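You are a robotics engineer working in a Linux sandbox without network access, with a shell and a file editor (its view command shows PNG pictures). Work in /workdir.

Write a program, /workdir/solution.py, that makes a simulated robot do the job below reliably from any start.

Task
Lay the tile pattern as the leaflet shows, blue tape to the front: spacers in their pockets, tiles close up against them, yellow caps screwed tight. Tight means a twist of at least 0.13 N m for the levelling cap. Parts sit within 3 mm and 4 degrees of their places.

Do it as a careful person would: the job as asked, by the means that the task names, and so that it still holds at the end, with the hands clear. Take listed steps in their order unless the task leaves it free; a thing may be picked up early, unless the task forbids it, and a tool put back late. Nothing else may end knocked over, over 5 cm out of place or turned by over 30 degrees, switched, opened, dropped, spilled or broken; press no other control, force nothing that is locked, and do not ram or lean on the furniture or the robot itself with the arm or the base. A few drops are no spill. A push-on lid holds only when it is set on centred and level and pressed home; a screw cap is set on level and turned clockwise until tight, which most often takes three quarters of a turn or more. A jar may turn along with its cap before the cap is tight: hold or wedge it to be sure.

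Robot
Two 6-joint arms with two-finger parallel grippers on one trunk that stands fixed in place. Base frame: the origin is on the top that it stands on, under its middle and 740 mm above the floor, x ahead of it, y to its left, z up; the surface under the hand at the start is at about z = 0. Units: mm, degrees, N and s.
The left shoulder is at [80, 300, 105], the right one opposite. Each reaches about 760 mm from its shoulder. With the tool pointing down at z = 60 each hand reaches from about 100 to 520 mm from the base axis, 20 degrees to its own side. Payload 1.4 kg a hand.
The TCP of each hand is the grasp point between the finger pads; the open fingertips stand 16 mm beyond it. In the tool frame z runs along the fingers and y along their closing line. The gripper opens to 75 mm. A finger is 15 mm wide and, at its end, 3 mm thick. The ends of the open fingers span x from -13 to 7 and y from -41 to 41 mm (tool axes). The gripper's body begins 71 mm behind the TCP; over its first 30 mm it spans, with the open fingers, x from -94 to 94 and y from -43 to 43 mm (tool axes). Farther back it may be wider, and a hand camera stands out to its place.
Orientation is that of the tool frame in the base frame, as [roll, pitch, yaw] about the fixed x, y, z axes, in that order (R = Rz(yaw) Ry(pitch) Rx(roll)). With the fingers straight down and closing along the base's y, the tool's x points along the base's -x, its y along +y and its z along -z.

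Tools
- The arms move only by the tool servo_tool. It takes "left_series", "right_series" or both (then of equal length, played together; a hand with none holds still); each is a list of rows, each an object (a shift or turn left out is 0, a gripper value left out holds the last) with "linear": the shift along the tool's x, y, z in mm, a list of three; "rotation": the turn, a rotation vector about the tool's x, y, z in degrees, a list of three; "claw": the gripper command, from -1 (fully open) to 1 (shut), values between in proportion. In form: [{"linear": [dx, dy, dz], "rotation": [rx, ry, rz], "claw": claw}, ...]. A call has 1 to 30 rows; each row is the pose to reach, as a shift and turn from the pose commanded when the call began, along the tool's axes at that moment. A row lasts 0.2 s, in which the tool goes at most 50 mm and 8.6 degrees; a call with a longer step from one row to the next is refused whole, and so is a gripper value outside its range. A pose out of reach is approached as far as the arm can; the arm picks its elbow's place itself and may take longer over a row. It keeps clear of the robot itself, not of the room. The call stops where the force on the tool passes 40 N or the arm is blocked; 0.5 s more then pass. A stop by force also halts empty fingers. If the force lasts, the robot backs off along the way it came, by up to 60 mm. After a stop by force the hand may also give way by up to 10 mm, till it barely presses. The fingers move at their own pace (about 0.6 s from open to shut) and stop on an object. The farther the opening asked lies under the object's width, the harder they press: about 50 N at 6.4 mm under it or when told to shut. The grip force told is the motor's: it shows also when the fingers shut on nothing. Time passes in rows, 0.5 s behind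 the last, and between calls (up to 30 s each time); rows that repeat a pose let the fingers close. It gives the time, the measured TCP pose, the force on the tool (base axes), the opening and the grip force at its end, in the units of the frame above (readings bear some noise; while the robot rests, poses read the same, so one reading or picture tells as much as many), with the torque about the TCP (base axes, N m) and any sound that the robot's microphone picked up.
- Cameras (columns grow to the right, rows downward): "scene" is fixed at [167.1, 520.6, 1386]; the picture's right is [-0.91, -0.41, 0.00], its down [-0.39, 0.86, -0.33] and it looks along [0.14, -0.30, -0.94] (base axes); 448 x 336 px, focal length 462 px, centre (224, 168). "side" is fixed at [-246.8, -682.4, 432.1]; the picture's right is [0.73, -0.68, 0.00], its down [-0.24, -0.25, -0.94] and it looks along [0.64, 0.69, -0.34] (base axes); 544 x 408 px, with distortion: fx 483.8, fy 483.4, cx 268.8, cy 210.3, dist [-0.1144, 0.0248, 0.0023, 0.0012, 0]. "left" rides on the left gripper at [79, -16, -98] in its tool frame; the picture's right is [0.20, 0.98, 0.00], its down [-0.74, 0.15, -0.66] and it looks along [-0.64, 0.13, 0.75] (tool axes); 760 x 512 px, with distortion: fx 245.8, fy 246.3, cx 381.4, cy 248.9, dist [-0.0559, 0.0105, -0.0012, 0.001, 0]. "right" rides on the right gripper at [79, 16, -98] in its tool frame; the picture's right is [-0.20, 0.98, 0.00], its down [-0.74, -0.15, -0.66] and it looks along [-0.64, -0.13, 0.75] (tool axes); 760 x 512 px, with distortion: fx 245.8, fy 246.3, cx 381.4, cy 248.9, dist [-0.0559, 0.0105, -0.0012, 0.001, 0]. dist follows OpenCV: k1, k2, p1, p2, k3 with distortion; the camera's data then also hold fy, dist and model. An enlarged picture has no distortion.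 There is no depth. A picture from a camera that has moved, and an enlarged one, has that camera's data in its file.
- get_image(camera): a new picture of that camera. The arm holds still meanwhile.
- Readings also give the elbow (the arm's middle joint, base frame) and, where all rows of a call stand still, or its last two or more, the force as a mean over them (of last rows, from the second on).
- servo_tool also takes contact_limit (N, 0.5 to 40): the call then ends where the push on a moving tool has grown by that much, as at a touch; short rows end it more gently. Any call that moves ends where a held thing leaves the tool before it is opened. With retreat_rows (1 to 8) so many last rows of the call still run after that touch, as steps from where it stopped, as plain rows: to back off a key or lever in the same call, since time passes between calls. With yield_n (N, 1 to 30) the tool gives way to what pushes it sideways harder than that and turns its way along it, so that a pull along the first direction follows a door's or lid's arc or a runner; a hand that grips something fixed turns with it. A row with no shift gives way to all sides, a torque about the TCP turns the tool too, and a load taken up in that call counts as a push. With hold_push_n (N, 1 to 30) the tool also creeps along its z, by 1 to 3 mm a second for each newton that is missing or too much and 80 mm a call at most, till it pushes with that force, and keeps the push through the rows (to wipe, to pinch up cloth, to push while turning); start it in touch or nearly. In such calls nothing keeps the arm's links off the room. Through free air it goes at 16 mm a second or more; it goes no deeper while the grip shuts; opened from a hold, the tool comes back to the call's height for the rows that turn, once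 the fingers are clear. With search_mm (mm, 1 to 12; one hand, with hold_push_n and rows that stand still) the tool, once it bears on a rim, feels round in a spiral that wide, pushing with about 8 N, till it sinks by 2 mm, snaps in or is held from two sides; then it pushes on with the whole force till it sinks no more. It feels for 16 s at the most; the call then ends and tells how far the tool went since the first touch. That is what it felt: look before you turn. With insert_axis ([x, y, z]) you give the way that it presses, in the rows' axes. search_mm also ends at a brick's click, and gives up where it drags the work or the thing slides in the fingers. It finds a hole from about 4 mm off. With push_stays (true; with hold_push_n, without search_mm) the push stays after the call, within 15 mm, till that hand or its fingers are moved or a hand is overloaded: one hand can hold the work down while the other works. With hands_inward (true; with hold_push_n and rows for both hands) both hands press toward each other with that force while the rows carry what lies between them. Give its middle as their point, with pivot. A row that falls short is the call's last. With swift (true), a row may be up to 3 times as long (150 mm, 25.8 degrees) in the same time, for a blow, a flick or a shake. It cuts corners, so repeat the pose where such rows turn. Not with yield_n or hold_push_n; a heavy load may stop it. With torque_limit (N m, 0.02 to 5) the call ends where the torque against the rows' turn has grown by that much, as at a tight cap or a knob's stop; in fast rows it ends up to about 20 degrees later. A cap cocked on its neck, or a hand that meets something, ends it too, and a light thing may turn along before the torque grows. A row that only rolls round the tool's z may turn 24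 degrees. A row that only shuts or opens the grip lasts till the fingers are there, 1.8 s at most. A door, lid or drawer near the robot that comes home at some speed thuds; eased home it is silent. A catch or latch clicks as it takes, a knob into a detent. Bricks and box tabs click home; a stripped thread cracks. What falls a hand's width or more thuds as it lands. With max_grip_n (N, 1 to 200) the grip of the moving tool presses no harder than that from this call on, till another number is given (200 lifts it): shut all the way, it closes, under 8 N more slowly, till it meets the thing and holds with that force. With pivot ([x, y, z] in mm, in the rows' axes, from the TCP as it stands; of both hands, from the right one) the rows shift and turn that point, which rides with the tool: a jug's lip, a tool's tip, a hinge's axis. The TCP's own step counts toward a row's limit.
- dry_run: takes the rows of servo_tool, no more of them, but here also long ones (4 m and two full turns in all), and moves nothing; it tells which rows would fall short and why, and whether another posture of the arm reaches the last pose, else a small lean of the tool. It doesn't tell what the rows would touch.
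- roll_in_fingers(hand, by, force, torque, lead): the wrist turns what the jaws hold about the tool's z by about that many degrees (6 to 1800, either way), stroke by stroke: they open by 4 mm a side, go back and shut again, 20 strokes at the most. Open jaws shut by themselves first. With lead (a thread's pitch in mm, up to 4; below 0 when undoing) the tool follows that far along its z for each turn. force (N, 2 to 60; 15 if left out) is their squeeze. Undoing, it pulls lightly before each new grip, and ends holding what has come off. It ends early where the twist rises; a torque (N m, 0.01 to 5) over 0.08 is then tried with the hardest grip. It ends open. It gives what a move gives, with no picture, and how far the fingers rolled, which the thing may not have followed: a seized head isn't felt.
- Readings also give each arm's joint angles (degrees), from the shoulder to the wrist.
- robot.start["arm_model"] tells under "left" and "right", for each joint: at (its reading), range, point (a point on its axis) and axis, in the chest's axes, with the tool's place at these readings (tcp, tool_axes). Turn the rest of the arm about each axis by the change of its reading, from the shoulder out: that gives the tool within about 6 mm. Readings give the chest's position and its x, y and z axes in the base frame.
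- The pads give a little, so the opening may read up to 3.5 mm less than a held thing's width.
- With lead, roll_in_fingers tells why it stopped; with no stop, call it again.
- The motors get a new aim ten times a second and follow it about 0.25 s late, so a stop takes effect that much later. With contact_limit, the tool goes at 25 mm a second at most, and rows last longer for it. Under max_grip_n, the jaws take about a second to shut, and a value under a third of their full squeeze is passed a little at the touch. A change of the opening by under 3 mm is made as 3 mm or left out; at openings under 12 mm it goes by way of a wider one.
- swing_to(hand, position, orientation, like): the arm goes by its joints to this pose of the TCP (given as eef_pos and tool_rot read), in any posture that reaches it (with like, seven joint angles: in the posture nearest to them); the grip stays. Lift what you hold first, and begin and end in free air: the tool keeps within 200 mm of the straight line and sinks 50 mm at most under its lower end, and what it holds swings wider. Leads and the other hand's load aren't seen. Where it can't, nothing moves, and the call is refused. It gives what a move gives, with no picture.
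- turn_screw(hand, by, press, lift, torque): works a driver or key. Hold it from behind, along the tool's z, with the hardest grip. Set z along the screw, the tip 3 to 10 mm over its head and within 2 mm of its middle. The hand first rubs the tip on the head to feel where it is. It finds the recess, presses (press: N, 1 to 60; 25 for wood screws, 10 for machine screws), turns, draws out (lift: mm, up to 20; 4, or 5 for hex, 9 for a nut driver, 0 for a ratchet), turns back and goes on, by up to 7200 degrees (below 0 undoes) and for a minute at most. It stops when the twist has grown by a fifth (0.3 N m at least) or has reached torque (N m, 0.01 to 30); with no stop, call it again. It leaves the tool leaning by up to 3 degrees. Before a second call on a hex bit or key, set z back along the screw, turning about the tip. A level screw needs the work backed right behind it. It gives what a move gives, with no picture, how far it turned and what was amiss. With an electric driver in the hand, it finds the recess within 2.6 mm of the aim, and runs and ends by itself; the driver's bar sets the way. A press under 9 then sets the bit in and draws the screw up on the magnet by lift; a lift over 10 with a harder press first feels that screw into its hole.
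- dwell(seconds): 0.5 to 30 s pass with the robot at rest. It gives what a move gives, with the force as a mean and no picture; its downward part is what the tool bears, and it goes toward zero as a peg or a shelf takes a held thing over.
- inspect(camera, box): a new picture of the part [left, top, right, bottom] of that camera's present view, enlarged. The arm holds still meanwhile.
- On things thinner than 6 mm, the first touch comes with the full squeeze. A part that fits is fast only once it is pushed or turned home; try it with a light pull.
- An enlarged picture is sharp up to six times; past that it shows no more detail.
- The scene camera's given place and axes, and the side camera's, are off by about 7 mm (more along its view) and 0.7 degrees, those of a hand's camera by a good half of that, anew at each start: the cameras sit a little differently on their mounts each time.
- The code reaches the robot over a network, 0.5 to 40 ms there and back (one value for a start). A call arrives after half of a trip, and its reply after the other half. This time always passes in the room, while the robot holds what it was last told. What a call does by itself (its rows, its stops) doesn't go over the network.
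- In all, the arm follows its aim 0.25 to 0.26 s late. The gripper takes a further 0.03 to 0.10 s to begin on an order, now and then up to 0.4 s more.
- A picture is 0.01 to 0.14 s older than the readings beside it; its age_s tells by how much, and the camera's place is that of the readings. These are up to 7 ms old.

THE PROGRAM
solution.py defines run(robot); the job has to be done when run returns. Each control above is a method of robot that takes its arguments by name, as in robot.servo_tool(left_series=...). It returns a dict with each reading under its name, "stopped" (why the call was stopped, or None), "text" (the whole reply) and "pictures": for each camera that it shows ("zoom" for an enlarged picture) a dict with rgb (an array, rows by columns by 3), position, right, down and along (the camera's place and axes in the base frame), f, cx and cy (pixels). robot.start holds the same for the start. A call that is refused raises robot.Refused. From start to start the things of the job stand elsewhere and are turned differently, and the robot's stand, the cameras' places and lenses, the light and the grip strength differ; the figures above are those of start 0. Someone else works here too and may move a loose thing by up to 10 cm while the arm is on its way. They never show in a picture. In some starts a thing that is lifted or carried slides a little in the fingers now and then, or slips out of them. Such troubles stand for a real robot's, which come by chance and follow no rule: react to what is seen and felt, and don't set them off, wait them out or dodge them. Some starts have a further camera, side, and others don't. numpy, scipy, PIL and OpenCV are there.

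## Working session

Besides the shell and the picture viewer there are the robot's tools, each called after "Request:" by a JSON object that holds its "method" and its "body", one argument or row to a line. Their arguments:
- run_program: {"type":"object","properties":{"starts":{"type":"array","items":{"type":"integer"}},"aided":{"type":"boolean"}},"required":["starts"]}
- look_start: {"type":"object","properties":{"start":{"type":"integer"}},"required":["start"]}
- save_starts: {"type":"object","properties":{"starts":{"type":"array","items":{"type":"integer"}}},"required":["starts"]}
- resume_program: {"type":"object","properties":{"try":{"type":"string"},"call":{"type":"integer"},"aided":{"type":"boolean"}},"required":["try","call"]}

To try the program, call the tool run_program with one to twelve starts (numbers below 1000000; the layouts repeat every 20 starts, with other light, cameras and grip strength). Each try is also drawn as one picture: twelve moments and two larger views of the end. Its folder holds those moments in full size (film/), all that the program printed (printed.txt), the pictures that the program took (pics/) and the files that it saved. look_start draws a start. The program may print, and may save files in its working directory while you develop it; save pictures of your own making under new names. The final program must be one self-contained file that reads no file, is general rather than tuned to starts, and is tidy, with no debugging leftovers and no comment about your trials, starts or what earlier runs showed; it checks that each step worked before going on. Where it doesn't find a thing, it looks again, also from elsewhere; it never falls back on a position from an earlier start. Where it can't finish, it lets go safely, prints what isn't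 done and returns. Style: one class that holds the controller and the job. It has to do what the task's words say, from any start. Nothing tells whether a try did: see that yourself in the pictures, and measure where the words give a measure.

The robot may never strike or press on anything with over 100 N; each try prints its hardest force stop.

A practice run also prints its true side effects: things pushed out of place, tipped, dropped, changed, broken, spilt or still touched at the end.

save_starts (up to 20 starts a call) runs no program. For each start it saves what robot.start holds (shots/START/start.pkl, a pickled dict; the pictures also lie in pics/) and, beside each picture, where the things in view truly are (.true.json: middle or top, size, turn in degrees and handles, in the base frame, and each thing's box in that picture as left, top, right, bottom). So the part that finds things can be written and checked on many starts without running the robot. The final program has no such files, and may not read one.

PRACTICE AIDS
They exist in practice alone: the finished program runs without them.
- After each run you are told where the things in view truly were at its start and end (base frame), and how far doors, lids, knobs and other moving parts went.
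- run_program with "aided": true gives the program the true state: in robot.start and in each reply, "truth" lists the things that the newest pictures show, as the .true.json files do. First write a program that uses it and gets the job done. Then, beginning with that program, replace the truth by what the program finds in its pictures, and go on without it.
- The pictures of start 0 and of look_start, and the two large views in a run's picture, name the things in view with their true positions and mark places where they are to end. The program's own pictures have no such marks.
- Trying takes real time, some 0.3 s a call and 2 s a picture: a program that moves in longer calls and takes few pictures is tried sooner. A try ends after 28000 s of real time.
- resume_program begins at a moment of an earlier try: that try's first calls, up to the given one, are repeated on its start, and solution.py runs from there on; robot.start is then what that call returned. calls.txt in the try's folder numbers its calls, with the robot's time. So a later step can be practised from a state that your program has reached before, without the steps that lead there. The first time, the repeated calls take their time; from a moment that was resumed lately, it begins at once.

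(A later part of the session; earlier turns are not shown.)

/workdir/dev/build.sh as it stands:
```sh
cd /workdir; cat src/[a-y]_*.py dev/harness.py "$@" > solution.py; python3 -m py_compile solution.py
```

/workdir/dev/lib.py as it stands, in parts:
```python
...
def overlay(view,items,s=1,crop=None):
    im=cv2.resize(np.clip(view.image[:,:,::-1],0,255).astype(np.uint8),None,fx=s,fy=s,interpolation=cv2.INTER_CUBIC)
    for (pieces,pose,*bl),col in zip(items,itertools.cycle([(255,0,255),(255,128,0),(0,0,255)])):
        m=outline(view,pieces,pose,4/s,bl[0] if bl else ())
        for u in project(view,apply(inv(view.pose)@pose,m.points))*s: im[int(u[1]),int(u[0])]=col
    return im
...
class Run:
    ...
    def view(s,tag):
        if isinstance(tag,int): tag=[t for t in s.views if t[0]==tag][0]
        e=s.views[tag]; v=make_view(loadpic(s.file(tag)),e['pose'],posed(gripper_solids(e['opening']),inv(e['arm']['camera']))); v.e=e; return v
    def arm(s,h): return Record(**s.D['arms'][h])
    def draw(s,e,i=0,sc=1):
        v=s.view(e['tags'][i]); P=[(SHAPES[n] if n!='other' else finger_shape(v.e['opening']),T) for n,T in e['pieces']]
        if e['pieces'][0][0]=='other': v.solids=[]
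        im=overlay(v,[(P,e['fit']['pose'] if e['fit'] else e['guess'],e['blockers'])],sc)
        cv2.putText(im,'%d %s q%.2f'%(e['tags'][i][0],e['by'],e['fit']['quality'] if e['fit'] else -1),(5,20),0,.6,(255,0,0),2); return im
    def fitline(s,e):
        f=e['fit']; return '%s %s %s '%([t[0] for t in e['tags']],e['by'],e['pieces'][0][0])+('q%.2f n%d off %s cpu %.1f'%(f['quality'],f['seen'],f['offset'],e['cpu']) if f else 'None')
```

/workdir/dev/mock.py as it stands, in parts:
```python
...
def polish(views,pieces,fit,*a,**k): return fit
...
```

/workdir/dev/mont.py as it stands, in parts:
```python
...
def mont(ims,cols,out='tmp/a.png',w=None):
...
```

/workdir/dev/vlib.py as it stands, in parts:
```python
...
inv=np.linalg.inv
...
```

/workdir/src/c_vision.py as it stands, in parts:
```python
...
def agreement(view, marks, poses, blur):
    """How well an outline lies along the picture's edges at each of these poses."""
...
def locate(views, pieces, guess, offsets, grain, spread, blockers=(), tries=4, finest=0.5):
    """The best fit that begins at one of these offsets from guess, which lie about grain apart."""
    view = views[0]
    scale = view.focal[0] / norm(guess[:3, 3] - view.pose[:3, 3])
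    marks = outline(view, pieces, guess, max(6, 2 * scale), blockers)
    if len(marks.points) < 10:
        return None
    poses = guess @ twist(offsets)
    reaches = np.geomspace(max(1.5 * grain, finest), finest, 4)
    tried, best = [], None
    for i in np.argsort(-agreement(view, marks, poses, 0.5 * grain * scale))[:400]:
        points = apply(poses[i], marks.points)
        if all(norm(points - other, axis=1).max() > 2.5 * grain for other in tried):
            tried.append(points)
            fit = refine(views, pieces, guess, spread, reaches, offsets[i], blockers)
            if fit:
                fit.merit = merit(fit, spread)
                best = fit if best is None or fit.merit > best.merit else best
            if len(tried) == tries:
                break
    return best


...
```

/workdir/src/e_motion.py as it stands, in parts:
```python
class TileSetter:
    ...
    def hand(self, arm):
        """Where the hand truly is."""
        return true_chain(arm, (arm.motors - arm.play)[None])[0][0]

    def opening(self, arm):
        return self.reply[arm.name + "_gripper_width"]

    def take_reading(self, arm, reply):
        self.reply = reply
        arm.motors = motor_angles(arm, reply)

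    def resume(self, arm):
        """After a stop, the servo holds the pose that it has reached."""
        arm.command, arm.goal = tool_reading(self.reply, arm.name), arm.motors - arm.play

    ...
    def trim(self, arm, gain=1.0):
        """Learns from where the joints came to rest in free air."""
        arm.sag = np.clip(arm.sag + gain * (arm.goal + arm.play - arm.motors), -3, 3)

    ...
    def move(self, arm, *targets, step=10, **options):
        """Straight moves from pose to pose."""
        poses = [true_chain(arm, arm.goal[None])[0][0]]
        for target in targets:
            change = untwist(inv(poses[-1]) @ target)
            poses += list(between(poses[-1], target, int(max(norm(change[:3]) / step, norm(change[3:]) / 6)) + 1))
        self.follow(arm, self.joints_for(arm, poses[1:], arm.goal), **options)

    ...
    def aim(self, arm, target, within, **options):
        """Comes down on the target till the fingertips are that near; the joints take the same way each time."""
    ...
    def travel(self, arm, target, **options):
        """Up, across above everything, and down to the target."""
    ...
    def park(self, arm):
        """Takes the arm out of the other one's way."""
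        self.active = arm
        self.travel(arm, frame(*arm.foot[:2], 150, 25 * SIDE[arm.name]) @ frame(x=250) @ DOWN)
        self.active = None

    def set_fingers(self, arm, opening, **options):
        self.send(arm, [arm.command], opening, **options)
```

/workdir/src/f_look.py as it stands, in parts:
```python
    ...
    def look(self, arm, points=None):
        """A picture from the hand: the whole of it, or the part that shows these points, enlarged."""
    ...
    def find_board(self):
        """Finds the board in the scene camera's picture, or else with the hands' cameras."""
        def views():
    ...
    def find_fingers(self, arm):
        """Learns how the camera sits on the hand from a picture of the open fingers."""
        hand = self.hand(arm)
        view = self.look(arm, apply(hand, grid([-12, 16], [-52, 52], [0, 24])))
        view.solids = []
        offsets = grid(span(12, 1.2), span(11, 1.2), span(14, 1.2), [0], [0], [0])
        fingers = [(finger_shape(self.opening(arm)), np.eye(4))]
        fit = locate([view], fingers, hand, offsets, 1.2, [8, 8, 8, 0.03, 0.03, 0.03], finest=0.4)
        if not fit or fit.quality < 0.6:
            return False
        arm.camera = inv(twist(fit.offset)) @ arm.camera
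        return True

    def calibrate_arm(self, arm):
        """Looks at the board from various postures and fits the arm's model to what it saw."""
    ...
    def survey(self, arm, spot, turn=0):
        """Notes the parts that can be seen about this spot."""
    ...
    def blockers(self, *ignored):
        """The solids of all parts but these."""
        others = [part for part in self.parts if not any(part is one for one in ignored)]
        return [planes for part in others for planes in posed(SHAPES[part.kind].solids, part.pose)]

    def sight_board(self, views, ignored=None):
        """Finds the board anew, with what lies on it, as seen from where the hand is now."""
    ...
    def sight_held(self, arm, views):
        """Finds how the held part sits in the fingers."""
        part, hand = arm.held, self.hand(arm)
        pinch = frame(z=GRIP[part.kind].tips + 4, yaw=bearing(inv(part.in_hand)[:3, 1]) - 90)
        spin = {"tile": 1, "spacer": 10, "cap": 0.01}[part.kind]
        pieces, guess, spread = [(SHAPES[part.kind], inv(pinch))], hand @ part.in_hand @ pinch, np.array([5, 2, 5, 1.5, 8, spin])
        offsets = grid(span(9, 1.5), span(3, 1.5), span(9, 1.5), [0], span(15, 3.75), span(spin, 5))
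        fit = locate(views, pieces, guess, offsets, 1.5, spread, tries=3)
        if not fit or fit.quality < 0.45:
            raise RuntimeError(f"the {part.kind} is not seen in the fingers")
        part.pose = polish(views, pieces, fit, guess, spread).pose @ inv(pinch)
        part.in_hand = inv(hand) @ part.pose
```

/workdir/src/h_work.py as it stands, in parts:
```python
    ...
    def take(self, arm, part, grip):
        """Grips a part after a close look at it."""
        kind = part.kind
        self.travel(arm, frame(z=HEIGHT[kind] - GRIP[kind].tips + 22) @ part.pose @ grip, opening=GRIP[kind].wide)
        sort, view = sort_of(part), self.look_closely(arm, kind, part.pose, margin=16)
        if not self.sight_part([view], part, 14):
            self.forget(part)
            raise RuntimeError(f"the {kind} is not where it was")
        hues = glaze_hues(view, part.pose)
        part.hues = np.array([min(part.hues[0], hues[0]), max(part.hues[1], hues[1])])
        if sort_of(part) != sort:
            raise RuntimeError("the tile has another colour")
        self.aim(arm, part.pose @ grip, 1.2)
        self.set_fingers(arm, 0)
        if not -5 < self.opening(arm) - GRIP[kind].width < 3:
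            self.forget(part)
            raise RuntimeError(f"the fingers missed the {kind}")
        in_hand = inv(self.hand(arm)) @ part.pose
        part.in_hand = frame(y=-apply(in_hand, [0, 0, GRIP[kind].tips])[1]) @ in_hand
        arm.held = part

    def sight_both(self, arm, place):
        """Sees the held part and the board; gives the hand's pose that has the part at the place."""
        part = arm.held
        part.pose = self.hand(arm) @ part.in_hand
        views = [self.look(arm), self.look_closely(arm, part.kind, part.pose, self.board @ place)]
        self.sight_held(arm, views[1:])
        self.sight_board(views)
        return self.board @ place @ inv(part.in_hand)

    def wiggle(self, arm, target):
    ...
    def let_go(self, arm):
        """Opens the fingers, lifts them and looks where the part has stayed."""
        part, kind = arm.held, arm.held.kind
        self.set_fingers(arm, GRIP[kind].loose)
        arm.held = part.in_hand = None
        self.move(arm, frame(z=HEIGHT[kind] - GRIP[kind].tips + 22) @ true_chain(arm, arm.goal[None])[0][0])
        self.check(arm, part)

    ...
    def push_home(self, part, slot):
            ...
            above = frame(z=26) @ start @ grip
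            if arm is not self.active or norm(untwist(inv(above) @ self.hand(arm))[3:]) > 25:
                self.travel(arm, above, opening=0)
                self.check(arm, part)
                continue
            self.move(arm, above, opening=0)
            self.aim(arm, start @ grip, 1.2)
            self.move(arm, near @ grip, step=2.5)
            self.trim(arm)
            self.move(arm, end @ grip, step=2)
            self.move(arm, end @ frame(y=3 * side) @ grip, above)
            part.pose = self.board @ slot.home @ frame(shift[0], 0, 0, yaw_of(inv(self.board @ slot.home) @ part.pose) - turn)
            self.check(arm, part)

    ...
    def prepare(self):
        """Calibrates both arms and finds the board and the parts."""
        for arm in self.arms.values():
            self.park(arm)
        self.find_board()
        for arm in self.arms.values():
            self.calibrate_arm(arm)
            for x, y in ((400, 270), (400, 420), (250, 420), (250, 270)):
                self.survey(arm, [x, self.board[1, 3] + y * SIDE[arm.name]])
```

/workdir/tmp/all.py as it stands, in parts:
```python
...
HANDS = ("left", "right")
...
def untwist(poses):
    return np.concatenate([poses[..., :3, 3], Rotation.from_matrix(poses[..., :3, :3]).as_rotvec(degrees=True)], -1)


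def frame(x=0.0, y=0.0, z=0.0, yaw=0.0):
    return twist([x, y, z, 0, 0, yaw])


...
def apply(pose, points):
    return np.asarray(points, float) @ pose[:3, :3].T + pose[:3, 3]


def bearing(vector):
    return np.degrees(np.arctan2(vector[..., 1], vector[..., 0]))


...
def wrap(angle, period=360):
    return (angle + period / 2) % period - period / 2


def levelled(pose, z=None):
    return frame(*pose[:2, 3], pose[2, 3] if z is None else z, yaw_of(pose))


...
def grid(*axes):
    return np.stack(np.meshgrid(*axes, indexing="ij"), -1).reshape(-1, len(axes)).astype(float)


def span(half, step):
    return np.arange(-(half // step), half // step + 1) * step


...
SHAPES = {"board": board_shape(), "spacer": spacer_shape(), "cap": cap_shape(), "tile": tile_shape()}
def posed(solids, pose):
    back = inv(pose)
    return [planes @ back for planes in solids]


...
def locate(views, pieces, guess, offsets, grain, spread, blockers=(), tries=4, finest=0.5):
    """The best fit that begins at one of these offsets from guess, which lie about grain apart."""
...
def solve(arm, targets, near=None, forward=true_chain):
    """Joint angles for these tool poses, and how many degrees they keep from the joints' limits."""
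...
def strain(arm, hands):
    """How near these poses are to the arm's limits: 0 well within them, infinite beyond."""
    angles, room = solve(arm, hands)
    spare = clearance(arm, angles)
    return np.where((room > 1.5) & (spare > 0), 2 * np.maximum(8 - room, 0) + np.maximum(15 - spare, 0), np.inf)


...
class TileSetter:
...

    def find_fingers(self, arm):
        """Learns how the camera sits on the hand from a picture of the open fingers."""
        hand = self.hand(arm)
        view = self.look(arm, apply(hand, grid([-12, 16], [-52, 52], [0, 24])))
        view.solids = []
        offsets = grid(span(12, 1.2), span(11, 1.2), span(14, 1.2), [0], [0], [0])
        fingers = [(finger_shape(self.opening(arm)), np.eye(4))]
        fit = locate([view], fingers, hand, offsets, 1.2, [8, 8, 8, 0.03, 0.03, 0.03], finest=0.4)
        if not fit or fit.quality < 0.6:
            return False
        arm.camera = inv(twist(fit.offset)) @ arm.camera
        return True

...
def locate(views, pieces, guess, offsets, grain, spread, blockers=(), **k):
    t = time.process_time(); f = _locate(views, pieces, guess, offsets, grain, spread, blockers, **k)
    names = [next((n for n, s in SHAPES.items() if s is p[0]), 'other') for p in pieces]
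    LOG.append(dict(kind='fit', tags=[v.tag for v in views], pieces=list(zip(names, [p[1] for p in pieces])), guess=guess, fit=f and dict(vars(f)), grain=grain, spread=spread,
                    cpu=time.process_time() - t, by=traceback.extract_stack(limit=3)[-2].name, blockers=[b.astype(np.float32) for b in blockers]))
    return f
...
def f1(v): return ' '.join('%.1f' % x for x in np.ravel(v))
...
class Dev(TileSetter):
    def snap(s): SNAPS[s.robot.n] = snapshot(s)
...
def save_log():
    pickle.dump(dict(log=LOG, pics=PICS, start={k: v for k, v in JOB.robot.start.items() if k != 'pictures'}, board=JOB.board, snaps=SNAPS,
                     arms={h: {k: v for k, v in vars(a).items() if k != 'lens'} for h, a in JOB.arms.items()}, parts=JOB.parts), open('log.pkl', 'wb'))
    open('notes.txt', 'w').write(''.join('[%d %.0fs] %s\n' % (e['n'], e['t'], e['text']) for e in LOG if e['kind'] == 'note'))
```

Request:
{"method": "run_program", "body": {
  "starts": [11]
}}

```text
start 11: the program ran to its end; ended at 145 s after 105 calls; force stops 0; side effects: none; picture: runs/014_start11/film.png
truly, at the start (base frame, mm): backer board middle [296.0, 46.0, 23.0], turned -6.0 degrees; glazed tile middle [320.0, 475.0, 23.0], turned -90.0 degrees; glazed tile middle [215.0, 345.0, 23.0], turned -90.0 degrees; glazed tile middle [320.0, -165.0, 23.0], turned -90.0 degrees; glazed tile middle [425.0, 345.0, 23.0], turned -90.0 degrees; glazed tile middle [425.0, -165.0, 23.0], turned -90.0 degrees; glazed tile middle [215.0, 475.0, 23.0], turned -90.0 degrees; glazed tile middle [215.0, -165.0, 23.0], turned -90.0 degrees; glazed tile middle [320.0, 345.0, 23.0], turned -90.0 degrees; glazed tile middle [425.0, 475.0, 23.0], turned -90.0 degrees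; levelling spacer middle [200.0, -260.0, 32.0], turned -90.0 degrees; levelling spacer middle [287.0, -268.0, 32.0], turned 8.0 degrees; levelling spacer middle [377.0, -256.0, 32.0], turned -177.0 degrees; levelling spacer middle [440.0, -260.0, 32.0], turned -90.0 degrees; levelling cap middle [200.0, -322.0, 24.0], turned -90.0 degrees; levelling cap middle [280.0, -322.0, 24.0], turned -90.0 degrees
truly, at the end (base frame, mm): backer board middle [296.0, 46.0, 23.0], turned -6.0 degrees; glazed tile middle [320.0, 475.0, 23.0], turned -90.0 degrees; glazed tile middle [215.0, 345.0, 23.0], turned -90.0 degrees; glazed tile middle [320.0, -165.0, 23.0], turned -90.0 degrees; glazed tile middle [425.0, 345.0, 23.0], turned -90.0 degrees; glazed tile middle [425.0, -165.0, 23.0], turned -90.0 degrees; glazed tile middle [215.0, 475.0, 23.0], turned -90.0 degrees; glazed tile middle [215.0, -165.0, 23.0], turned -90.0 degrees; glazed tile middle [320.0, 345.0, 23.0], turned -90.0 degrees; glazed tile middle [425.0, 475.0, 23.0], turned -90.0 degrees; levelling spacer middle [200.0, -260.0, 32.0], turned -90.0 degrees; levelling spacer middle [287.0, -268.0, 32.0], turned 8.0 degrees; levelling spacer middle [377.0, -256.0, 32.0], turned -177.0 degrees; levelling spacer middle [440.0, -260.0, 32.0], turned -90.0 degrees; levelling cap middle [200.0, -322.0, 24.0], turned -90.0 degrees; levelling cap middle [280.0, -322.0, 24.0], turned -90.0 degrees
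```

```bash
cd /workdir; python3 - <<'E'
import sys; sys.path.insert(0,'dev')
from lib import *
out=pickle.load(open(sorted(glob.glob('runs/014_*/out.pkl'))[0],'rb'))
for name in dict.fromkeys(o['name'] for o in out):
    for h in HANDS:
        E=np.array([untwist(inv(o[h]['cmd'])@o[h]['read']) for o in out if o['name']==name])
        print(name,h,'mean',E[1:].mean(0) if len(E)>1 else E,'sd',E[1:].std(0) if len(E)>1 else '')
for name in ('P1','C.5','C.1'):
    print(name); print(np.array([np.r_[untwist(inv(o['right']['cmd'])@o['right']['read'])[:3],untwist(inv(o['left']['cmd'])@o['left']['read'])[:3]] for o in out if o['name']==name]).T.round(1))
E
```

```text
- left mean [[ 0.4 -0.9  3.8  0.2  0.6  0.2]] sd 
- right mean [[-0.5  0.   3.3 -0.1  0.3  0. ]] sd 
P1 left mean [ 0.57 -0.53  0.79  0.27  0.31  0.04] sd [0.61 0.4  0.86 0.04 0.09 0.05]
P1 right mean [ 0.54  0.16  0.05 -0.1   0.27  0.01] sd [0.39 0.66 0.48 0.   0.07 0.08]
P2 left mean [ 0.24 -0.44  0.04  0.2   0.12 -0.  ] sd [0.62 0.3  0.79 0.   0.14 0.05]
P2 right mean [ 0.84 -0.01 -0.24 -0.1   0.34  0.01] sd [0.56 0.2  1.07 0.   0.13 0.03]
P3 left mean [ 0.59 -0.56 -0.49  0.2   0.18  0.01] sd [0.42 0.17 0.97 0.   0.12 0.03]
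P3 right mean [ 0.97  0.44  0.09 -0.1   0.28 -0.04] sd [0.25 0.31 0.62 0.   0.07 0.05]
up left mean [ 0.2  -0.75  1.31  0.2  -0.   -0.02] sd [0.63 0.63 0.91 0.   0.17 0.08]
up right mean [ 0.16 -0.01  0.36 -0.1  -0.17 -0.03] sd [0.46 0.51 1.26 0.   0.16 0.07]
P4 left mean [ 0.3  -0.7  -0.1   0.2   0.15 -0.05] sd [0.65 0.33 0.68 0.   0.16 0.05]
P4 right mean [ 0.62 -0.06 -1.34 -0.1   0.16 -0.01] sd [0.47 0.42 0.72 0.   0.1  0.03]
P5 left mean [ 0.25 -0.05 -0.08  0.2   0.25 -0.  ] sd [0.85 0.42 1.47 0.   0.19 0.07]
P5 right mean [ 0.89  0.14  0.96 -0.1   0.42  0.  ] sd [0.91 0.47 1.76 0.   0.22 0.05]
P6 left mean [ 0.09 -0.08  0.24  0.04  0.1   0.01] sd [0.65 0.5  0.69 0.09 0.13 0.09]
P6 right mean [-0.59 -0.5   0.25  0.01 -0.04  0.04] sd [0.57 0.46 0.37 0.09 0.15 0.09]
P7 left mean [ 0.36  0.79 -0.85  0.29  0.09 -0.03] sd [0.63 0.39 1.1  0.09 0.14 0.07]
P7 right mean [ 0.95  0.32 -1.1   0.22  0.24  0.2 ] sd [1.   0.48 0.87 0.07 0.15 0.14]
C.5 left mean [ 0.96  0.25 -1.77  0.39  0.18  0.08] sd [0.66 0.26 0.73 0.12 0.15 0.12]
C.5 right mean [ 0.99 -0.31 -1.25  0.36  0.22  0.16] sd [0.9  0.55 0.96 0.13 0.24 0.1 ]
C.1 left mean [ 0.01 -0.49 -1.59  0.38 -0.02  0.22] sd [0.28 0.4  0.35 0.08 0.08 0.08]
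C.1 right mean [ 1.74  0.22 -1.08  0.36  0.4   0.06] sd [0.39 0.53 0.39 0.07 0.1  0.1 ]
null left mean [ 0.45 -0.04 -1.72  0.47  0.1   0.36] sd [0. 0. 0. 0. 0. 0.]
null right mean [ 1.85 -0.19 -0.73  0.46  0.4   0.17] sd [0.05 0.05 0.05 0.   0.   0.  ]
P1
[[ 0.9  0.6  0.   0.2  0.3  1.1  0.9  1.   0.2]
 [ 0.5  0.5 -0.7 -0.1 -0.7  1.  -0.3  1.   0.6]
 [ 0.8  0.3  0.   0.3 -0.9  0.1  0.9  0.  -0.3]
 [ 0.  -0.2 -0.2  0.7  0.8  0.   1.4  1.4  0.7]
 [ 0.1 -1.1 -0.2 -0.4  0.  -0.8 -1.1 -0.2 -0.4]
 [ 1.1  0.5 -0.9  1.   1.   0.1  1.6  2.1  0.9]]
C.5
[[ 0.7  1.5  0.9  2.3  2.1  2.2  1.9 -0.3 -0.4  0.5  1.   0.6  0.5  0.1]
 [-0.2  0.1  0.2 -0.9 -0.5 -0.3 -0.8 -1.4 -0.9 -0.6  0.1  0.2  0.3  0.5]
 [-2.2 -2.4 -2.4  0.1 -0.5 -0.8  0.8 -0.8 -1.  -1.1 -1.7 -1.9 -2.2 -2.2]
 [ 1.5  2.   1.   1.6  1.2  1.7  1.4  0.9  1.4  0.6  0.7  0.6 -0.2 -0.3]
 [ 1.2  0.4  0.1 -0.3  0.4  0.4  0.5  0.   0.6  0.4 -0.   0.3 -0.1  0.4]
 [ 0.3 -0.2 -0.5 -1.1 -1.6 -1.8 -1.7 -1.9 -2.5 -2.8 -2.2 -2.4 -2.1 -2.1]]
C.1
[[ 0.9  1.1  1.2  1.3  1.8  1.9  2.   2.   2.1  2.2  2.3  1.2  1.9  2. ]
 [ 0.5  0.6  0.6  0.7 -0.2 -0.   0.1 -0.3 -0.2 -0.1  0.   1.6  0.4 -0.2]
 [-0.7 -0.7 -0.9 -1.  -1.2 -1.3 -1.4 -1.4 -1.5 -1.6 -1.7 -0.4 -0.5 -0.7]
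 [-0.4 -0.3  0.3  0.4 -0.4 -0.3 -0.1 -0.2 -0.1 -0.   0.1  0.2  0.4  0.4]
 [-0.6 -0.5 -1.3 -1.2 -0.7 -0.7 -0.3 -0.6 -0.4 -0.3 -0.4 -0.1 -0.   0.1]
 [-2.2 -2.3 -1.9 -2.  -1.5 -1.  -1.2 -1.3 -1.3 -1.4 -1.5 -1.6 -1.7 -1.8]]
```

```bash
cd /workdir && python3 - <<'E'
import sys; sys.path.insert(0,'dev')
from lib import *
r=Run('013_start3')
ims=[]
for e in r.fits:
    if e['by'] in('find_fingers',) or 79<e['tags'][-1][0]<=88:
        print(r.fitline(e)); ims.append(r.draw(e,0))
e=[e for e in r.fits if e['tags'][-1][0]==88][0]; v=r.view(88); P=[(SHAPES[n],T) for n,T in e['pieces']]
offs=grid(span(9,1.5),span(4.5,1.5),span(9,1.5),span(4,4),span(20,4),span(10,5))
f=locate([v],P,e['guess'],offs,1.5,[8,5,8,5,15,10],tries=12); print(f.offset,f.quality)
ims.append(overlay(v,[(P,f.pose)]))
mont(ims[-4:],2,w=760)
print([ (x['tags'][0][0],round(x['fit']['quality'],2)) for x in r.fits if x['by']=='calibrate_arm' and x['fit']])
print(r.arm('right').model, r.arm('right').camera[:3,3])
E
grep survey runs/013_start3/notes.txt | tail -9
```

```text
[9] find_fingers other q0.73 n158 off [-2.37  6.12 -3.07  0.02  0.   -0.01] cpu 0.1
[35] find_fingers other q0.58 n168 off [ 8.94 -1.2  -4.89  0.03 -0.   -0.03] cpu 0.1
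[38] find_fingers other q0.54 n168 off [ 8.95 -1.21 -4.93  0.03 -0.   -0.02] cpu 0.1
[41] find_fingers other q0.56 n168 off [ 8.92 -1.2  -4.89  0.03 -0.   -0.03] cpu 0.1
[44] find_fingers other q0.49 n168 off [ 8.86 -1.17 -4.94  0.02  0.   -0.01] cpu 0.1
[47] find_fingers other q0.55 n168 off [ 9.   -1.21 -4.8   0.02 -0.   -0.02] cpu 0.1
[50] find_fingers other q0.49 n168 off [ 8.81 -1.16 -4.58  0.02 -0.   -0.02] cpu 0.1
[81] sight_part spacer q0.70 n344 off [ 2.64 -1.24 -3.04 -0.03  0.15 -0.46] cpu 0.3
[88] sight_held spacer q0.43 n293 off [-2.27 -1.72 -1.2   1.21 -8.78 -0.4 ] cpu 0.3
[ 0.55 -1.18 -0.47  0.09 -0.61  0.07] 0.5993748695417662
[(5, np.float64(0.77)), (7, np.float64(0.86)), (10, np.float64(0.85)), (12, np.float64(0.82)), (14, np.float64(0.84)), (16, np.float64(0.78)), (18, np.float64(0.8)), (20, np.float64(0.9)), (31, np.float64(0.7)), (33, np.float64(0.79)), (36, np.float64(0.73)), (39, np.float64(0.62)), (42, np.float64(0.78)), (45, np.float64(0.79)), (48, np.float64(0.75)), (51, np.float64(0.78))]
[ 0.47 -0.91  0.63 -2.44  0.08 -2.46  0.03  0.11 -0.07  0.53 -0.37  0.08 -0.21 -0.01 -0.84 -0.16  0.98  0.3  -0.49 -0.12  0.   -9.6   1.15  1.41 -0.27 -0.27 -0.18] [ 79.22  16.11 -97.74]
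[62 111s] survey left 207.0 543.5 0 17 missing ['spacer']
[64 114s] survey left 230.0 450.0 0 17 missing ['spacer']
[66 118s] survey left 400.0 450.0 0 17 missing ['spacer']
[68 122s] survey left 230.0 300.0 0 17 missing ['spacer']
[70 125s] survey left 400.0 300.0 0 17 missing ['spacer']
[72 129s] survey left 230.0 150.0 0 17 missing ['spacer']
[74 132s] survey left 400.0 150.0 0 18 missing ['spacer']
[77 141s] survey right 230.0 0.0 0 18 missing ['spacer']
[79 145s] survey right 400.0 0.0 0 19 missing []
```

View /workdir/tmp/a.png

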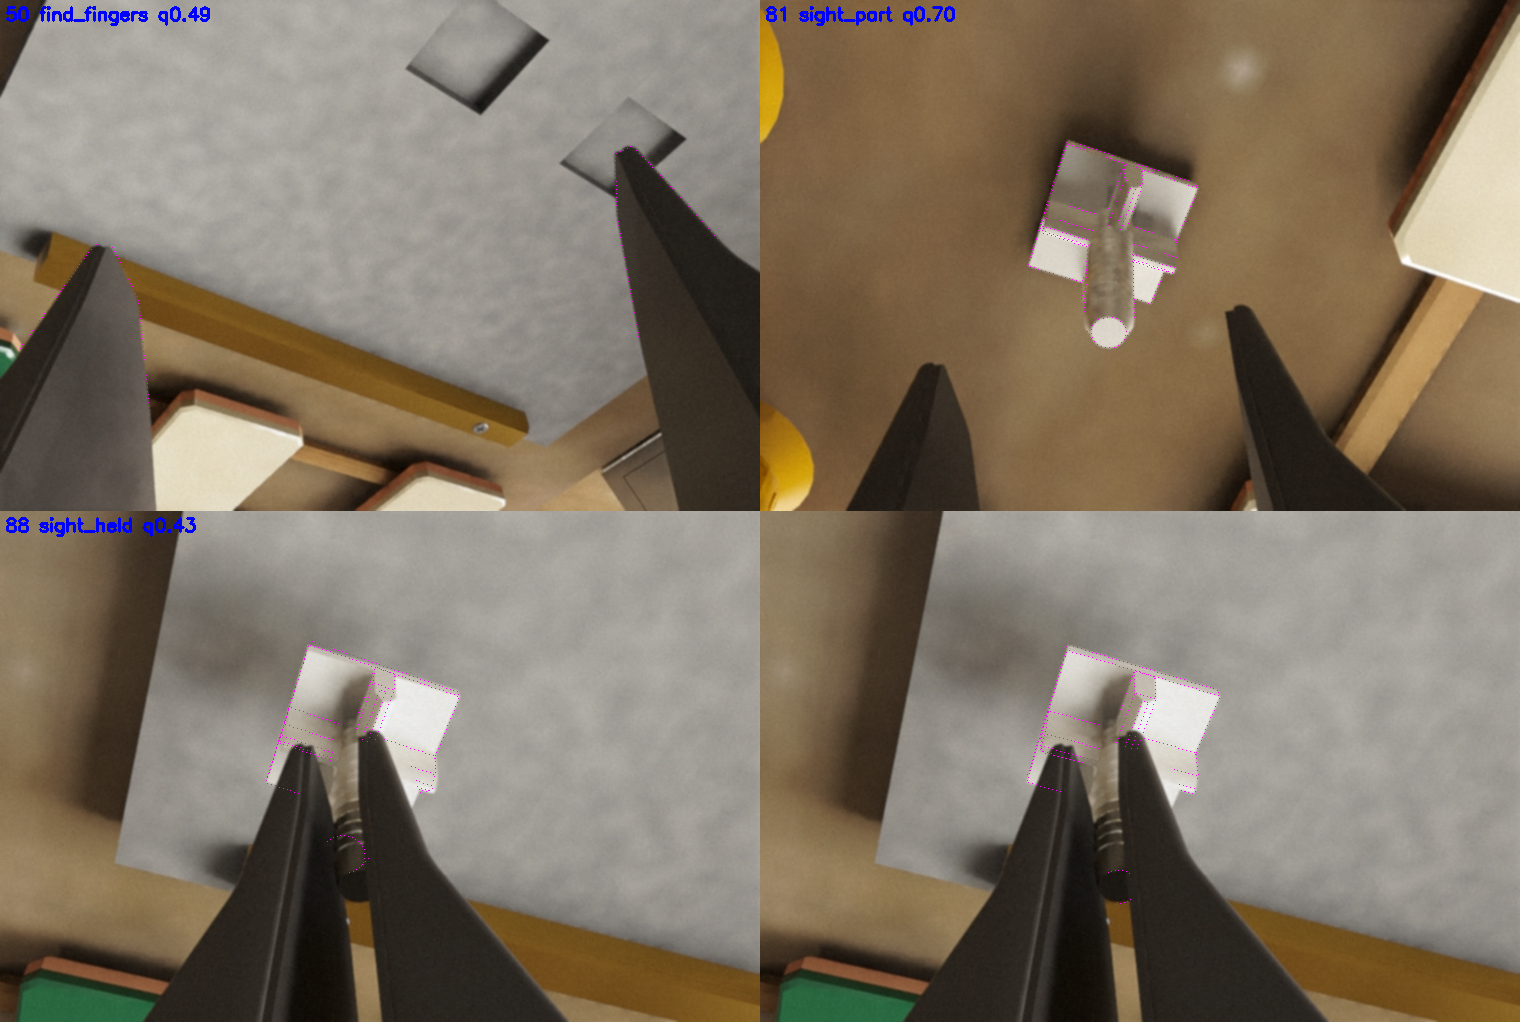

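```bash
cd /workdir && python3 - <<'E'
import re
def sub(f,a,b):
    s=open(f).read(); assert s.count(a)==1,(f,a,s.count(a)); open(f,'w').write(s.replace(a,b))
sub('src/f_look.py','fit.quality < 0.6','fit.quality < 0.42')
sub('src/c_vision.py','''    for i in np.argsort(-agreement(view, marks, poses, 0.5 * grain * scale))[:400]:''','''    for i in [norm(offsets, axis=1).argmin(), *np.argsort(-agreement(view, marks, poses, 0.5 * grain * scale))[:400]]:''')
sub('src/c_vision.py','if len(tried) == tries:','if len(tried) > tries:')
sub('src/f_look.py','''        fit = locate(views, pieces, guess, offsets, 1.5, spread, tries=3)
        if not fit or fit.quality < 0.45:''','''        blockers = self.blockers(part) + posed(SHAPES["board"].solids, self.board)
        fit = locate(views, pieces, guess, offsets, 1.5, spread, blockers, tries=3)
        if not fit or fit.quality < 0.3:''')
sub('src/f_look.py','polish(views, pieces, fit, guess, spread).pose @','polish(views, pieces, fit, guess, spread, blockers).pose @')
sub('src/h_work.py','''        self.sight_held(arm, views[1:])
        self.sight_board(views)
''','''        self.sight_board(views)
        self.sight_held(arm, views[1:])
''')
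sub('src/e_motion.py','            self.trim(arm)\n','            self.trim(arm, 0.5)\n')
sub('src/h_work.py','self.aim(arm, part.pose @ grip, 1.2)','self.aim(arm, part.pose @ grip, 2)')
E
cat > dev/e9.py <<'E'
def run(robot):
    j=start_dev(robot,Dev); a=j.arms['right']; N=j.note_
    def tail(): return ' | '.join(l for l in j.reply['text'].split('\n') if not l.startswith(('left','right','chest','t:')))
    def FT(): return 'F '+f1(j.reply['right_ft_force'])+' T %.2f %.2f %.2f'%tuple(j.reply['right_ft_torque'])+' w %.1f'%j.opening(a)
    def raw(name,**k):
        j.take_reading(a,getattr(j.robot,name)(**k)); j.resume(a)
    try:
        j.park(j.arms['left']); j.find_board(); j.calibrate_arm(a)
        for x,y in ((400,330),(250,400)): j.survey(a,[x,j.board[1,3]-y])
        mode=int(j.board[0,3]<330)
        best=min(((j.route(p,p.pose,s.place,7),p,s) for p in j.parts if p.kind=='spacer' for s in j.steps[0]),key=lambda x:x[0].cost+.02*norm((j.board@x[2].place)[:2,3]-a.foot[:2]))
        route,part,slot=best; place=route.place
        j.take(a,part,route.grip); j.travel(a,frame(z=12)@j.board@place@inv(part.in_hand))
        for k,(dx,dy) in enumerate([(0,0),(1,0),(-1,0),(0,1),(0,-1),(1.5,0),(-1.5,0),(0,1.5),(0,-1.5),(2,0)]):
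            goal=j.sight_both(a,place) if k%3==0 else j.board@place@inv(part.in_hand)
            g=j.board@frame(dx,dy)@inv(j.board)@goal
            j.move(a,frame(z=8)@g,frame(z=1.5)@g,step=4); h=j.hand(a)[2,3]-g[2,3]
            N('TAP',dx,dy,'h %.1f'%h,'model off',f1((inv(j.board@place)@j.hand(a)@part.in_hand)[:3,3]),FT())
            j.move(a,frame(z=-2)@g); j.sight_both(a,place)
            if j.hand(a)[2,3]-g[2,3]>2:
                j.move(a,frame(z=-10)@g,step=4); N('  HARD',FT()); j.sight_both(a,place)
            j.move(a,frame(z=10)@goal)
        for k,(dx,dy) in enumerate([(2,0),(-1.5,1.5),(0,-2.5),(-2,-2),(0,0)]):
            goal=j.sight_both(a,place); g=j.board@frame(dx,dy)@inv(j.board)@goal
            j.move(a,frame(z=6)@g,step=4); t=j.reply['t']
            raw('servo_tool',right_series=[{}]*5,hold_push_n=8,search_mm=4)
            N('SEARCH',dx,dy,'%.1fs'%(j.reply['t']-t),FT(),tail()); j.sight_both(a,place)
            if k<4: j.move(a,frame(z=10)@j.hand(a))
        j.let_go(a); part.slot=slot; slot.part=part; spacer=part
        place=levelled(inv(j.board)@spacer.pose,9)
        route,cap=min(((j.route(p,p.pose,place,30),p) for p in j.parts if p.kind=='cap'),key=lambda x:x[0].cost)
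        j.take(a,cap,route.grip); N('cap',FT())
        # heading at the end of the wrist's range
        hands=[j.board@place@frame(yaw=y)@inv(cap.in_hand) for y in range(0,360,15)]
        ang,room=solve(a,frame(z=35)@np.array(hands)); ok=strain(a,frame(z=35)@np.array(hands))<np.inf
        toward=bearing(hands[0][:3,3]-a.foot); rel=np.array([wrap(bearing(H[:3,1])-90-toward) for H in hands]); N('headings',f1(rel[ok]))
        y=15*np.argmin(np.where(ok,np.abs(rel-70),999)); place=place@frame(yaw=y)
        j.travel(a,frame(z=35)@j.board@place@inv(cap.in_hand)); goal=j.sight_both(a,place)
        j.aim(a,frame(z=30)@goal,1.2); goal=j.sight_both(a,place); j.snap()
        for z in (22,16,10,6,2,-2):
            j.move(a,frame(z=z)@goal,step=4); h=j.hand(a)[2,3]-goal[2,3]; N('DOWN',z,'h %.1f'%h,FT(),tail())
            if h-z>4: break
        j.sight_both(a,place); j.snap()
        if mode:
            for k in range(3):
                raw('roll_in_fingers',hand='right',by=360,force=15,torque=0.2,lead=2); N('ROLL',FT(),tail()); N('  at',f1(untwist(inv(j.board@place)@j.hand(a)@cap.in_hand))); j.look(a,apply(j.board@place,grid([-30,30],[-30,30],[0,40])))
        else:
            for stroke in range(7):
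                for k in range(1,8):
                    z=(inv(j.board@place)@j.hand(a)@cap.in_hand)[2,3]-1.5
                    j.move(a,j.board@place@frame(z=z,yaw=-20*k)@inv(cap.in_hand)); N('TURN',stroke,k,f1((inv(j.board@place)@j.hand(a)@cap.in_hand)[:3,3]),FT(),tail())
                j.set_fingers(a,36); j.look(a,apply(j.board@place,grid([-30,30],[-30,30],[0,40])))
                z=(inv(j.board@place)@j.hand(a)@cap.in_hand)[2,3]
                j.move(a,*[j.board@place@frame(z=z,yaw=-20*k)@inv(cap.in_hand) for k in range(6,-1,-1)]); j.set_fingers(a,0)
    except Exception: print(traceback.format_exc()[-700:])
    finally: save_log()
E
sh dev/build.sh dev/e9.py; cat > tmp/m9.py <<'E'
j.find_board=j.calibrate_arm=j.survey=lambda *a:None
start_dev=lambda r,c:j; save_log=lambda:None
exec(open('dev/e9.py').read()); run(m)
E
python3 dev/mock.py 013_start11 64 "exec(open('tmp/m9.py').read())" ROLL | tail;  python3 dev/mock.py 013_start5 59 "exec(open('tmp/m9.py').read())" head | tail
```

```text
Traceback (most recent call last):
  File "<string>", line 39, in run
  File "all", line 1313, in snap
  File "all", line 1310, in snapshot
_pickle.PicklingError: Can't pickle <function <lambda> at 0x7f34e4d7ee80>: attribute lookup <lambda> on __main__ failed

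[165 66s] headings -104.9 -89.9 -74.9 -59.9 -44.9 -29.9 -14.9 0.1 15.1 30.1 45.1 60.1 75.1 90.1 105.1 120.1

end t 75 calls 172 cpu 2Traceback (most recent call last):
  File "/workdir/dev/mock.py", line 43, in <module>
    m=Mock(); j=start_dev(m,Dev,base64.b64encode(D['snaps'][n]),n); m.bind(j)
                                                 ~~~~~~~~~~^^^
KeyError: 64
```

```bash
cd /workdir && sed -i 's/^j.find_board=/Dev.find_board=/; s/j.calibrate_arm=j.survey=/Dev.calibrate_arm=Dev.survey=/' tmp/m9.py; python3 dev/mock.py 013_start9 57 "exec(open('tmp/m9.py').read())" ROLL | tail -5;  python3 dev/mock.py 013_start5 59 "exec(open('tmp/m9.py').read())" 'TURN 6' | tail -5
```

```text
[180 92s] ROLL F 0.0 0.0 0.0 T 0.00 0.00 0.00 w 24.0 tight
[182 102s] ROLL F 0.0 0.0 0.0 T 0.00 0.00 0.00 w 24.0 tight
[184 112s] ROLL F 0.0 0.0 0.0 T 0.00 0.00 0.00 w 24.0 tight

end t 112 calls 185 cpu 2
[251 186s] TURN 6 5 0.4 0.2 -115.5 F 0.0 0.0 0.0 T 0.00 0.00 0.00 w 24.0 
[252 187s] TURN 6 6 0.3 0.1 -118.0 F 0.0 0.0 0.0 T 0.00 0.00 0.00 w 24.0 
[253 188s] TURN 6 7 0.3 0.1 -120.5 F 0.0 0.0 0.0 T 0.00 0.00 0.00 w 24.0 

end t 196 calls 257 cpu 2
```

Request:
{"method": "run_program", "body": {
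  "starts": [5,11,0]
}}

```text
start 5: the program ran to its end; ended at 240 s after 150 calls; force stops 0; side effects: tl cap1 is still touched; picture: runs/015_start5/film.png
truly, at the start (base frame, mm): backer board middle [370.0, 40.0, 23.0], turned -90.0 degrees; glazed tile middle [370.0, 425.0, 23.0], turned -90.0 degrees; glazed tile middle [265.0, 295.0, 23.0], turned -90.0 degrees; glazed tile middle [370.0, -215.0, 23.0], turned -90.0 degrees; glazed tile middle [475.0, 295.0, 23.0], turned -90.0 degrees; glazed tile middle [475.0, -215.0, 23.0], turned -90.0 degrees; glazed tile middle [265.0, 425.0, 23.0], turned -90.0 degrees; glazed tile middle [265.0, -215.0, 23.0], turned -90.0 degrees; glazed tile middle [370.0, 295.0, 23.0], turned -90.0 degrees; glazed tile middle [475.0, 425.0, 23.0], turned -90.0 degrees; levelling spacer middle [250.0, -310.0, 32.0], turned -90.0 degrees; levelling spacer middle [330.0, -310.0, 32.0], turned -90.0 degrees; levelling spacer middle [410.0, -310.0, 32.0], turned -90.0 degrees; levelling spacer middle [490.0, -310.0, 32.0], turned -90.0 degrees; levelling cap middle [235.0, -391.0, 24.0], turned -148.0 degrees; levelling cap middle [330.0, -372.0, 24.0], turned -90.0 degrees
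truly, at the end (base frame, mm): backer board middle [370.0, 41.0, 23.0], turned -90.0 degrees; glazed tile middle [370.0, 425.0, 23.0], turned -90.0 degrees; glazed tile middle [265.0, 295.0, 23.0], turned -90.0 degrees; glazed tile middle [370.0, -215.0, 23.0], turned -90.0 degrees; glazed tile middle [475.0, 295.0, 23.0], turned -90.0 degrees; glazed tile middle [475.0, -215.0, 23.0], turned -90.0 degrees; glazed tile middle [265.0, 425.0, 23.0], turned -90.0 degrees; glazed tile middle [265.0, -215.0, 23.0], turned -90.0 degrees; glazed tile middle [370.0, 295.0, 23.0], turned -90.0 degrees; glazed tile middle [475.0, 425.0, 23.0], turned -90.0 degrees; levelling spacer middle [250.0, -310.0, 32.0], turned -90.0 degrees; levelling spacer middle [346.0, -12.0, 44.0], turned 172.0 degrees; levelling spacer middle [410.0, -310.0, 32.0], turned -90.0 degrees; levelling spacer middle [490.0, -310.0, 32.0], turned -90.0 degrees; levelling cap middle [235.0, -391.0, 24.0], turned -148.0 degrees; levelling cap middle [330.0, -27.0, 54.0], turned 9.0 degrees
Traceback (most recent call last):
  File "solution.py", line 1394, in run
    j.aim(a,frame(z=30)@goal,1.2); goal=j.sight_both(a,place); j.snap()
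    ~~~~~^^^^^^^^^^^^^^^^^^^^^^^^
  File "solution.py", line 1325, in aim
    n = s.robot.n; super().aim(arm, target, within, **k); s.note_('  aim x%d' % (s.robot.n - n), f1(s.miss(arm, target)))
                   ~~~~~~~~~~~^^^^^^^^^^^^^^^^^^^^^^^^^^
  File "solution.py", line 800, in aim
    raise RuntimeError("the hand is held up")
RuntimeError: the hand is held up

start 11: the program ran to its end; ended at 222 s after 145 calls; force stops 0; side effects: tl cap2 is still touched; picture: runs/015_start11/film.png
truly, at the start (base frame, mm): backer board middle [296.0, 46.0, 23.0], turned -6.0 degrees; glazed tile middle [320.0, 475.0, 23.0], turned -90.0 degrees; glazed tile middle [215.0, 345.0, 23.0], turned -90.0 degrees; glazed tile middle [320.0, -165.0, 23.0], turned -90.0 degrees; glazed tile middle [425.0, 345.0, 23.0], turned -90.0 degrees; glazed tile middle [425.0, -165.0, 23.0], turned -90.0 degrees; glazed tile middle [215.0, 475.0, 23.0], turned -90.0 degrees; glazed tile middle [215.0, -165.0, 23.0], turned -90.0 degrees; glazed tile middle [320.0, 345.0, 23.0], turned -90.0 degrees; glazed tile middle [425.0, 475.0, 23.0], turned -90.0 degrees; levelling spacer middle [200.0, -260.0, 32.0], turned -90.0 degrees; levelling spacer middle [287.0, -268.0, 32.0], turned 8.0 degrees; levelling spacer middle [377.0, -256.0, 32.0], turned -177.0 degrees; levelling spacer middle [440.0, -260.0, 32.0], turned -90.0 degrees; levelling cap middle [200.0, -322.0, 24.0], turned -90.0 degrees; levelling cap middle [280.0, -322.0, 24.0], turned -90.0 degrees
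truly, at the end (base frame, mm): backer board middle [296.0, 46.0, 23.0], turned -6.0 degrees; glazed tile middle [320.0, 475.0, 23.0], turned -90.0 degrees; glazed tile middle [215.0, 345.0, 23.0], turned -90.0 degrees; glazed tile middle [320.0, -165.0, 23.0], turned -90.0 degrees; glazed tile middle [425.0, 345.0, 23.0], turned -90.0 degrees; glazed tile middle [425.0, -165.0, 23.0], turned -90.0 degrees; glazed tile middle [215.0, 475.0, 23.0], turned -90.0 degrees; glazed tile middle [215.0, -165.0, 23.0], turned -90.0 degrees; glazed tile middle [320.0, 345.0, 23.0], turned -90.0 degrees; glazed tile middle [425.0, 475.0, 23.0], turned -90.0 degrees; levelling spacer middle [200.0, -260.0, 32.0], turned -90.0 degrees; levelling spacer middle [287.0, -268.0, 32.0], turned 8.0 degrees; levelling spacer middle [241.0, 25.0, 41.0], turned 174.0 degrees; levelling spacer middle [440.0, -260.0, 32.0], turned -90.0 degrees; levelling cap middle [200.0, -322.0, 24.0], turned -90.0 degrees; levelling cap middle [280.0, -322.0, 24.0], turned -90.0 degrees
le "solution.py", line 1329, in take
    before = part.pose; super().take(arm, part, grip); s.note_('  took; seen off', f1(untwist(inv(before) @ part.pose)), 'width %.1f' % s.opening(arm))
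                        ~~~~~~~~~~~~^^^^^^^^^^^^^^^^^
  File "solution.py", line 1130, in take
    self.aim(arm, part.pose @ grip, 2)
    ~~~~~~~~^^^^^^^^^^^^^^^^^^^^^^^^^^
  File "solution.py", line 1325, in aim
    n = s.robot.n; super().aim(arm, target, within, **k); s.note_('  aim x%d' % (s.robot.n - n), f1(s.miss(arm, target)))
                   ~~~~~~~~~~~^^^^^^^^^^^^^^^^^^^^^^^^^^
  File "solution.py", line 800, in aim
    raise RuntimeError("the hand is held up")
RuntimeError: the hand is held up

start 0: the program ran to its end; ended at 244 s after 153 calls; force stops 0; side effects: tl cap1 is still touched; picture: runs/015_start0/film.png
truly, at the start (base frame, mm): backer board middle [370.0, 40.0, 23.0], turned -90.0 degrees; glazed tile middle [370.0, 425.0, 23.0], turned -90.0 degrees; glazed tile middle [265.0, 295.0, 23.0], turned -90.0 degrees; glazed tile middle [370.0, -215.0, 23.0], turned -90.0 degrees; glazed tile middle [475.0, 295.0, 23.0], turned -90.0 degrees; glazed tile middle [475.0, -215.0, 23.0], turned -90.0 degrees; glazed tile middle [265.0, 425.0, 23.0], turned -90.0 degrees; glazed tile middle [265.0, -215.0, 23.0], turned -90.0 degrees; glazed tile middle [370.0, 295.0, 23.0], turned -90.0 degrees; glazed tile middle [475.0, 425.0, 23.0], turned -90.0 degrees; levelling spacer middle [250.0, -310.0, 32.0], turned -90.0 degrees; levelling spacer middle [330.0, -310.0, 32.0], turned -90.0 degrees; levelling spacer middle [410.0, -310.0, 32.0], turned -90.0 degrees; levelling spacer middle [490.0, -310.0, 32.0], turned -90.0 degrees; levelling cap middle [250.0, -372.0, 24.0], turned -90.0 degrees; levelling cap middle [328.0, -390.0, 24.0], turned -78.0 degrees
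truly, at the end (base frame, mm): backer board middle [370.0, 41.0, 23.0], turned -90.0 degrees; glazed tile middle [370.0, 425.0, 23.0], turned -90.0 degrees; glazed tile middle [265.0, 295.0, 23.0], turned -90.0 degrees; glazed tile middle [370.0, -215.0, 23.0], turned -90.0 degrees; glazed tile middle [475.0, 295.0, 23.0], turned -90.0 degrees; glazed tile middle [475.0, -215.0, 23.0], turned -90.0 degrees; glazed tile middle [265.0, 425.0, 23.0], turned -90.0 degrees; glazed tile middle [265.0, -215.0, 23.0], turned -90.0 degrees; glazed tile middle [370.0, 295.0, 23.0], turned -90.0 degrees; glazed tile middle [475.0, 425.0, 23.0], turned -90.0 degrees; levelling spacer middle [250.0, -310.0, 32.0], turned -90.0 degrees; levelling spacer middle [344.0, 2.0, 42.0], turned -180.0 degrees; levelling spacer middle [410.0, -310.0, 32.0], turned -90.0 degrees; levelling spacer middle [490.0, -310.0, 32.0], turned -90.0 degrees; levelling cap middle [250.0, -372.0, 24.0], turned -90.0 degrees; levelling cap middle [339.0, -16.0, 58.0], turned 8.0 degrees
Traceback (most recent call last):
  File "solution.py", line 1394, in run
    j.aim(a,frame(z=30)@goal,1.2); goal=j.sight_both(a,place); j.snap()
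    ~~~~~^^^^^^^^^^^^^^^^^^^^^^^^
  File "solution.py", line 1325, in aim
    n = s.robot.n; super().aim(arm, target, within, **k); s.note_('  aim x%d' % (s.robot.n - n), f1(s.miss(arm, target)))
                   ~~~~~~~~~~~^^^^^^^^^^^^^^^^^^^^^^^^^^
  File "solution.py", line 800, in aim
    raise RuntimeError("the hand is held up")
RuntimeError: the hand is held up
```

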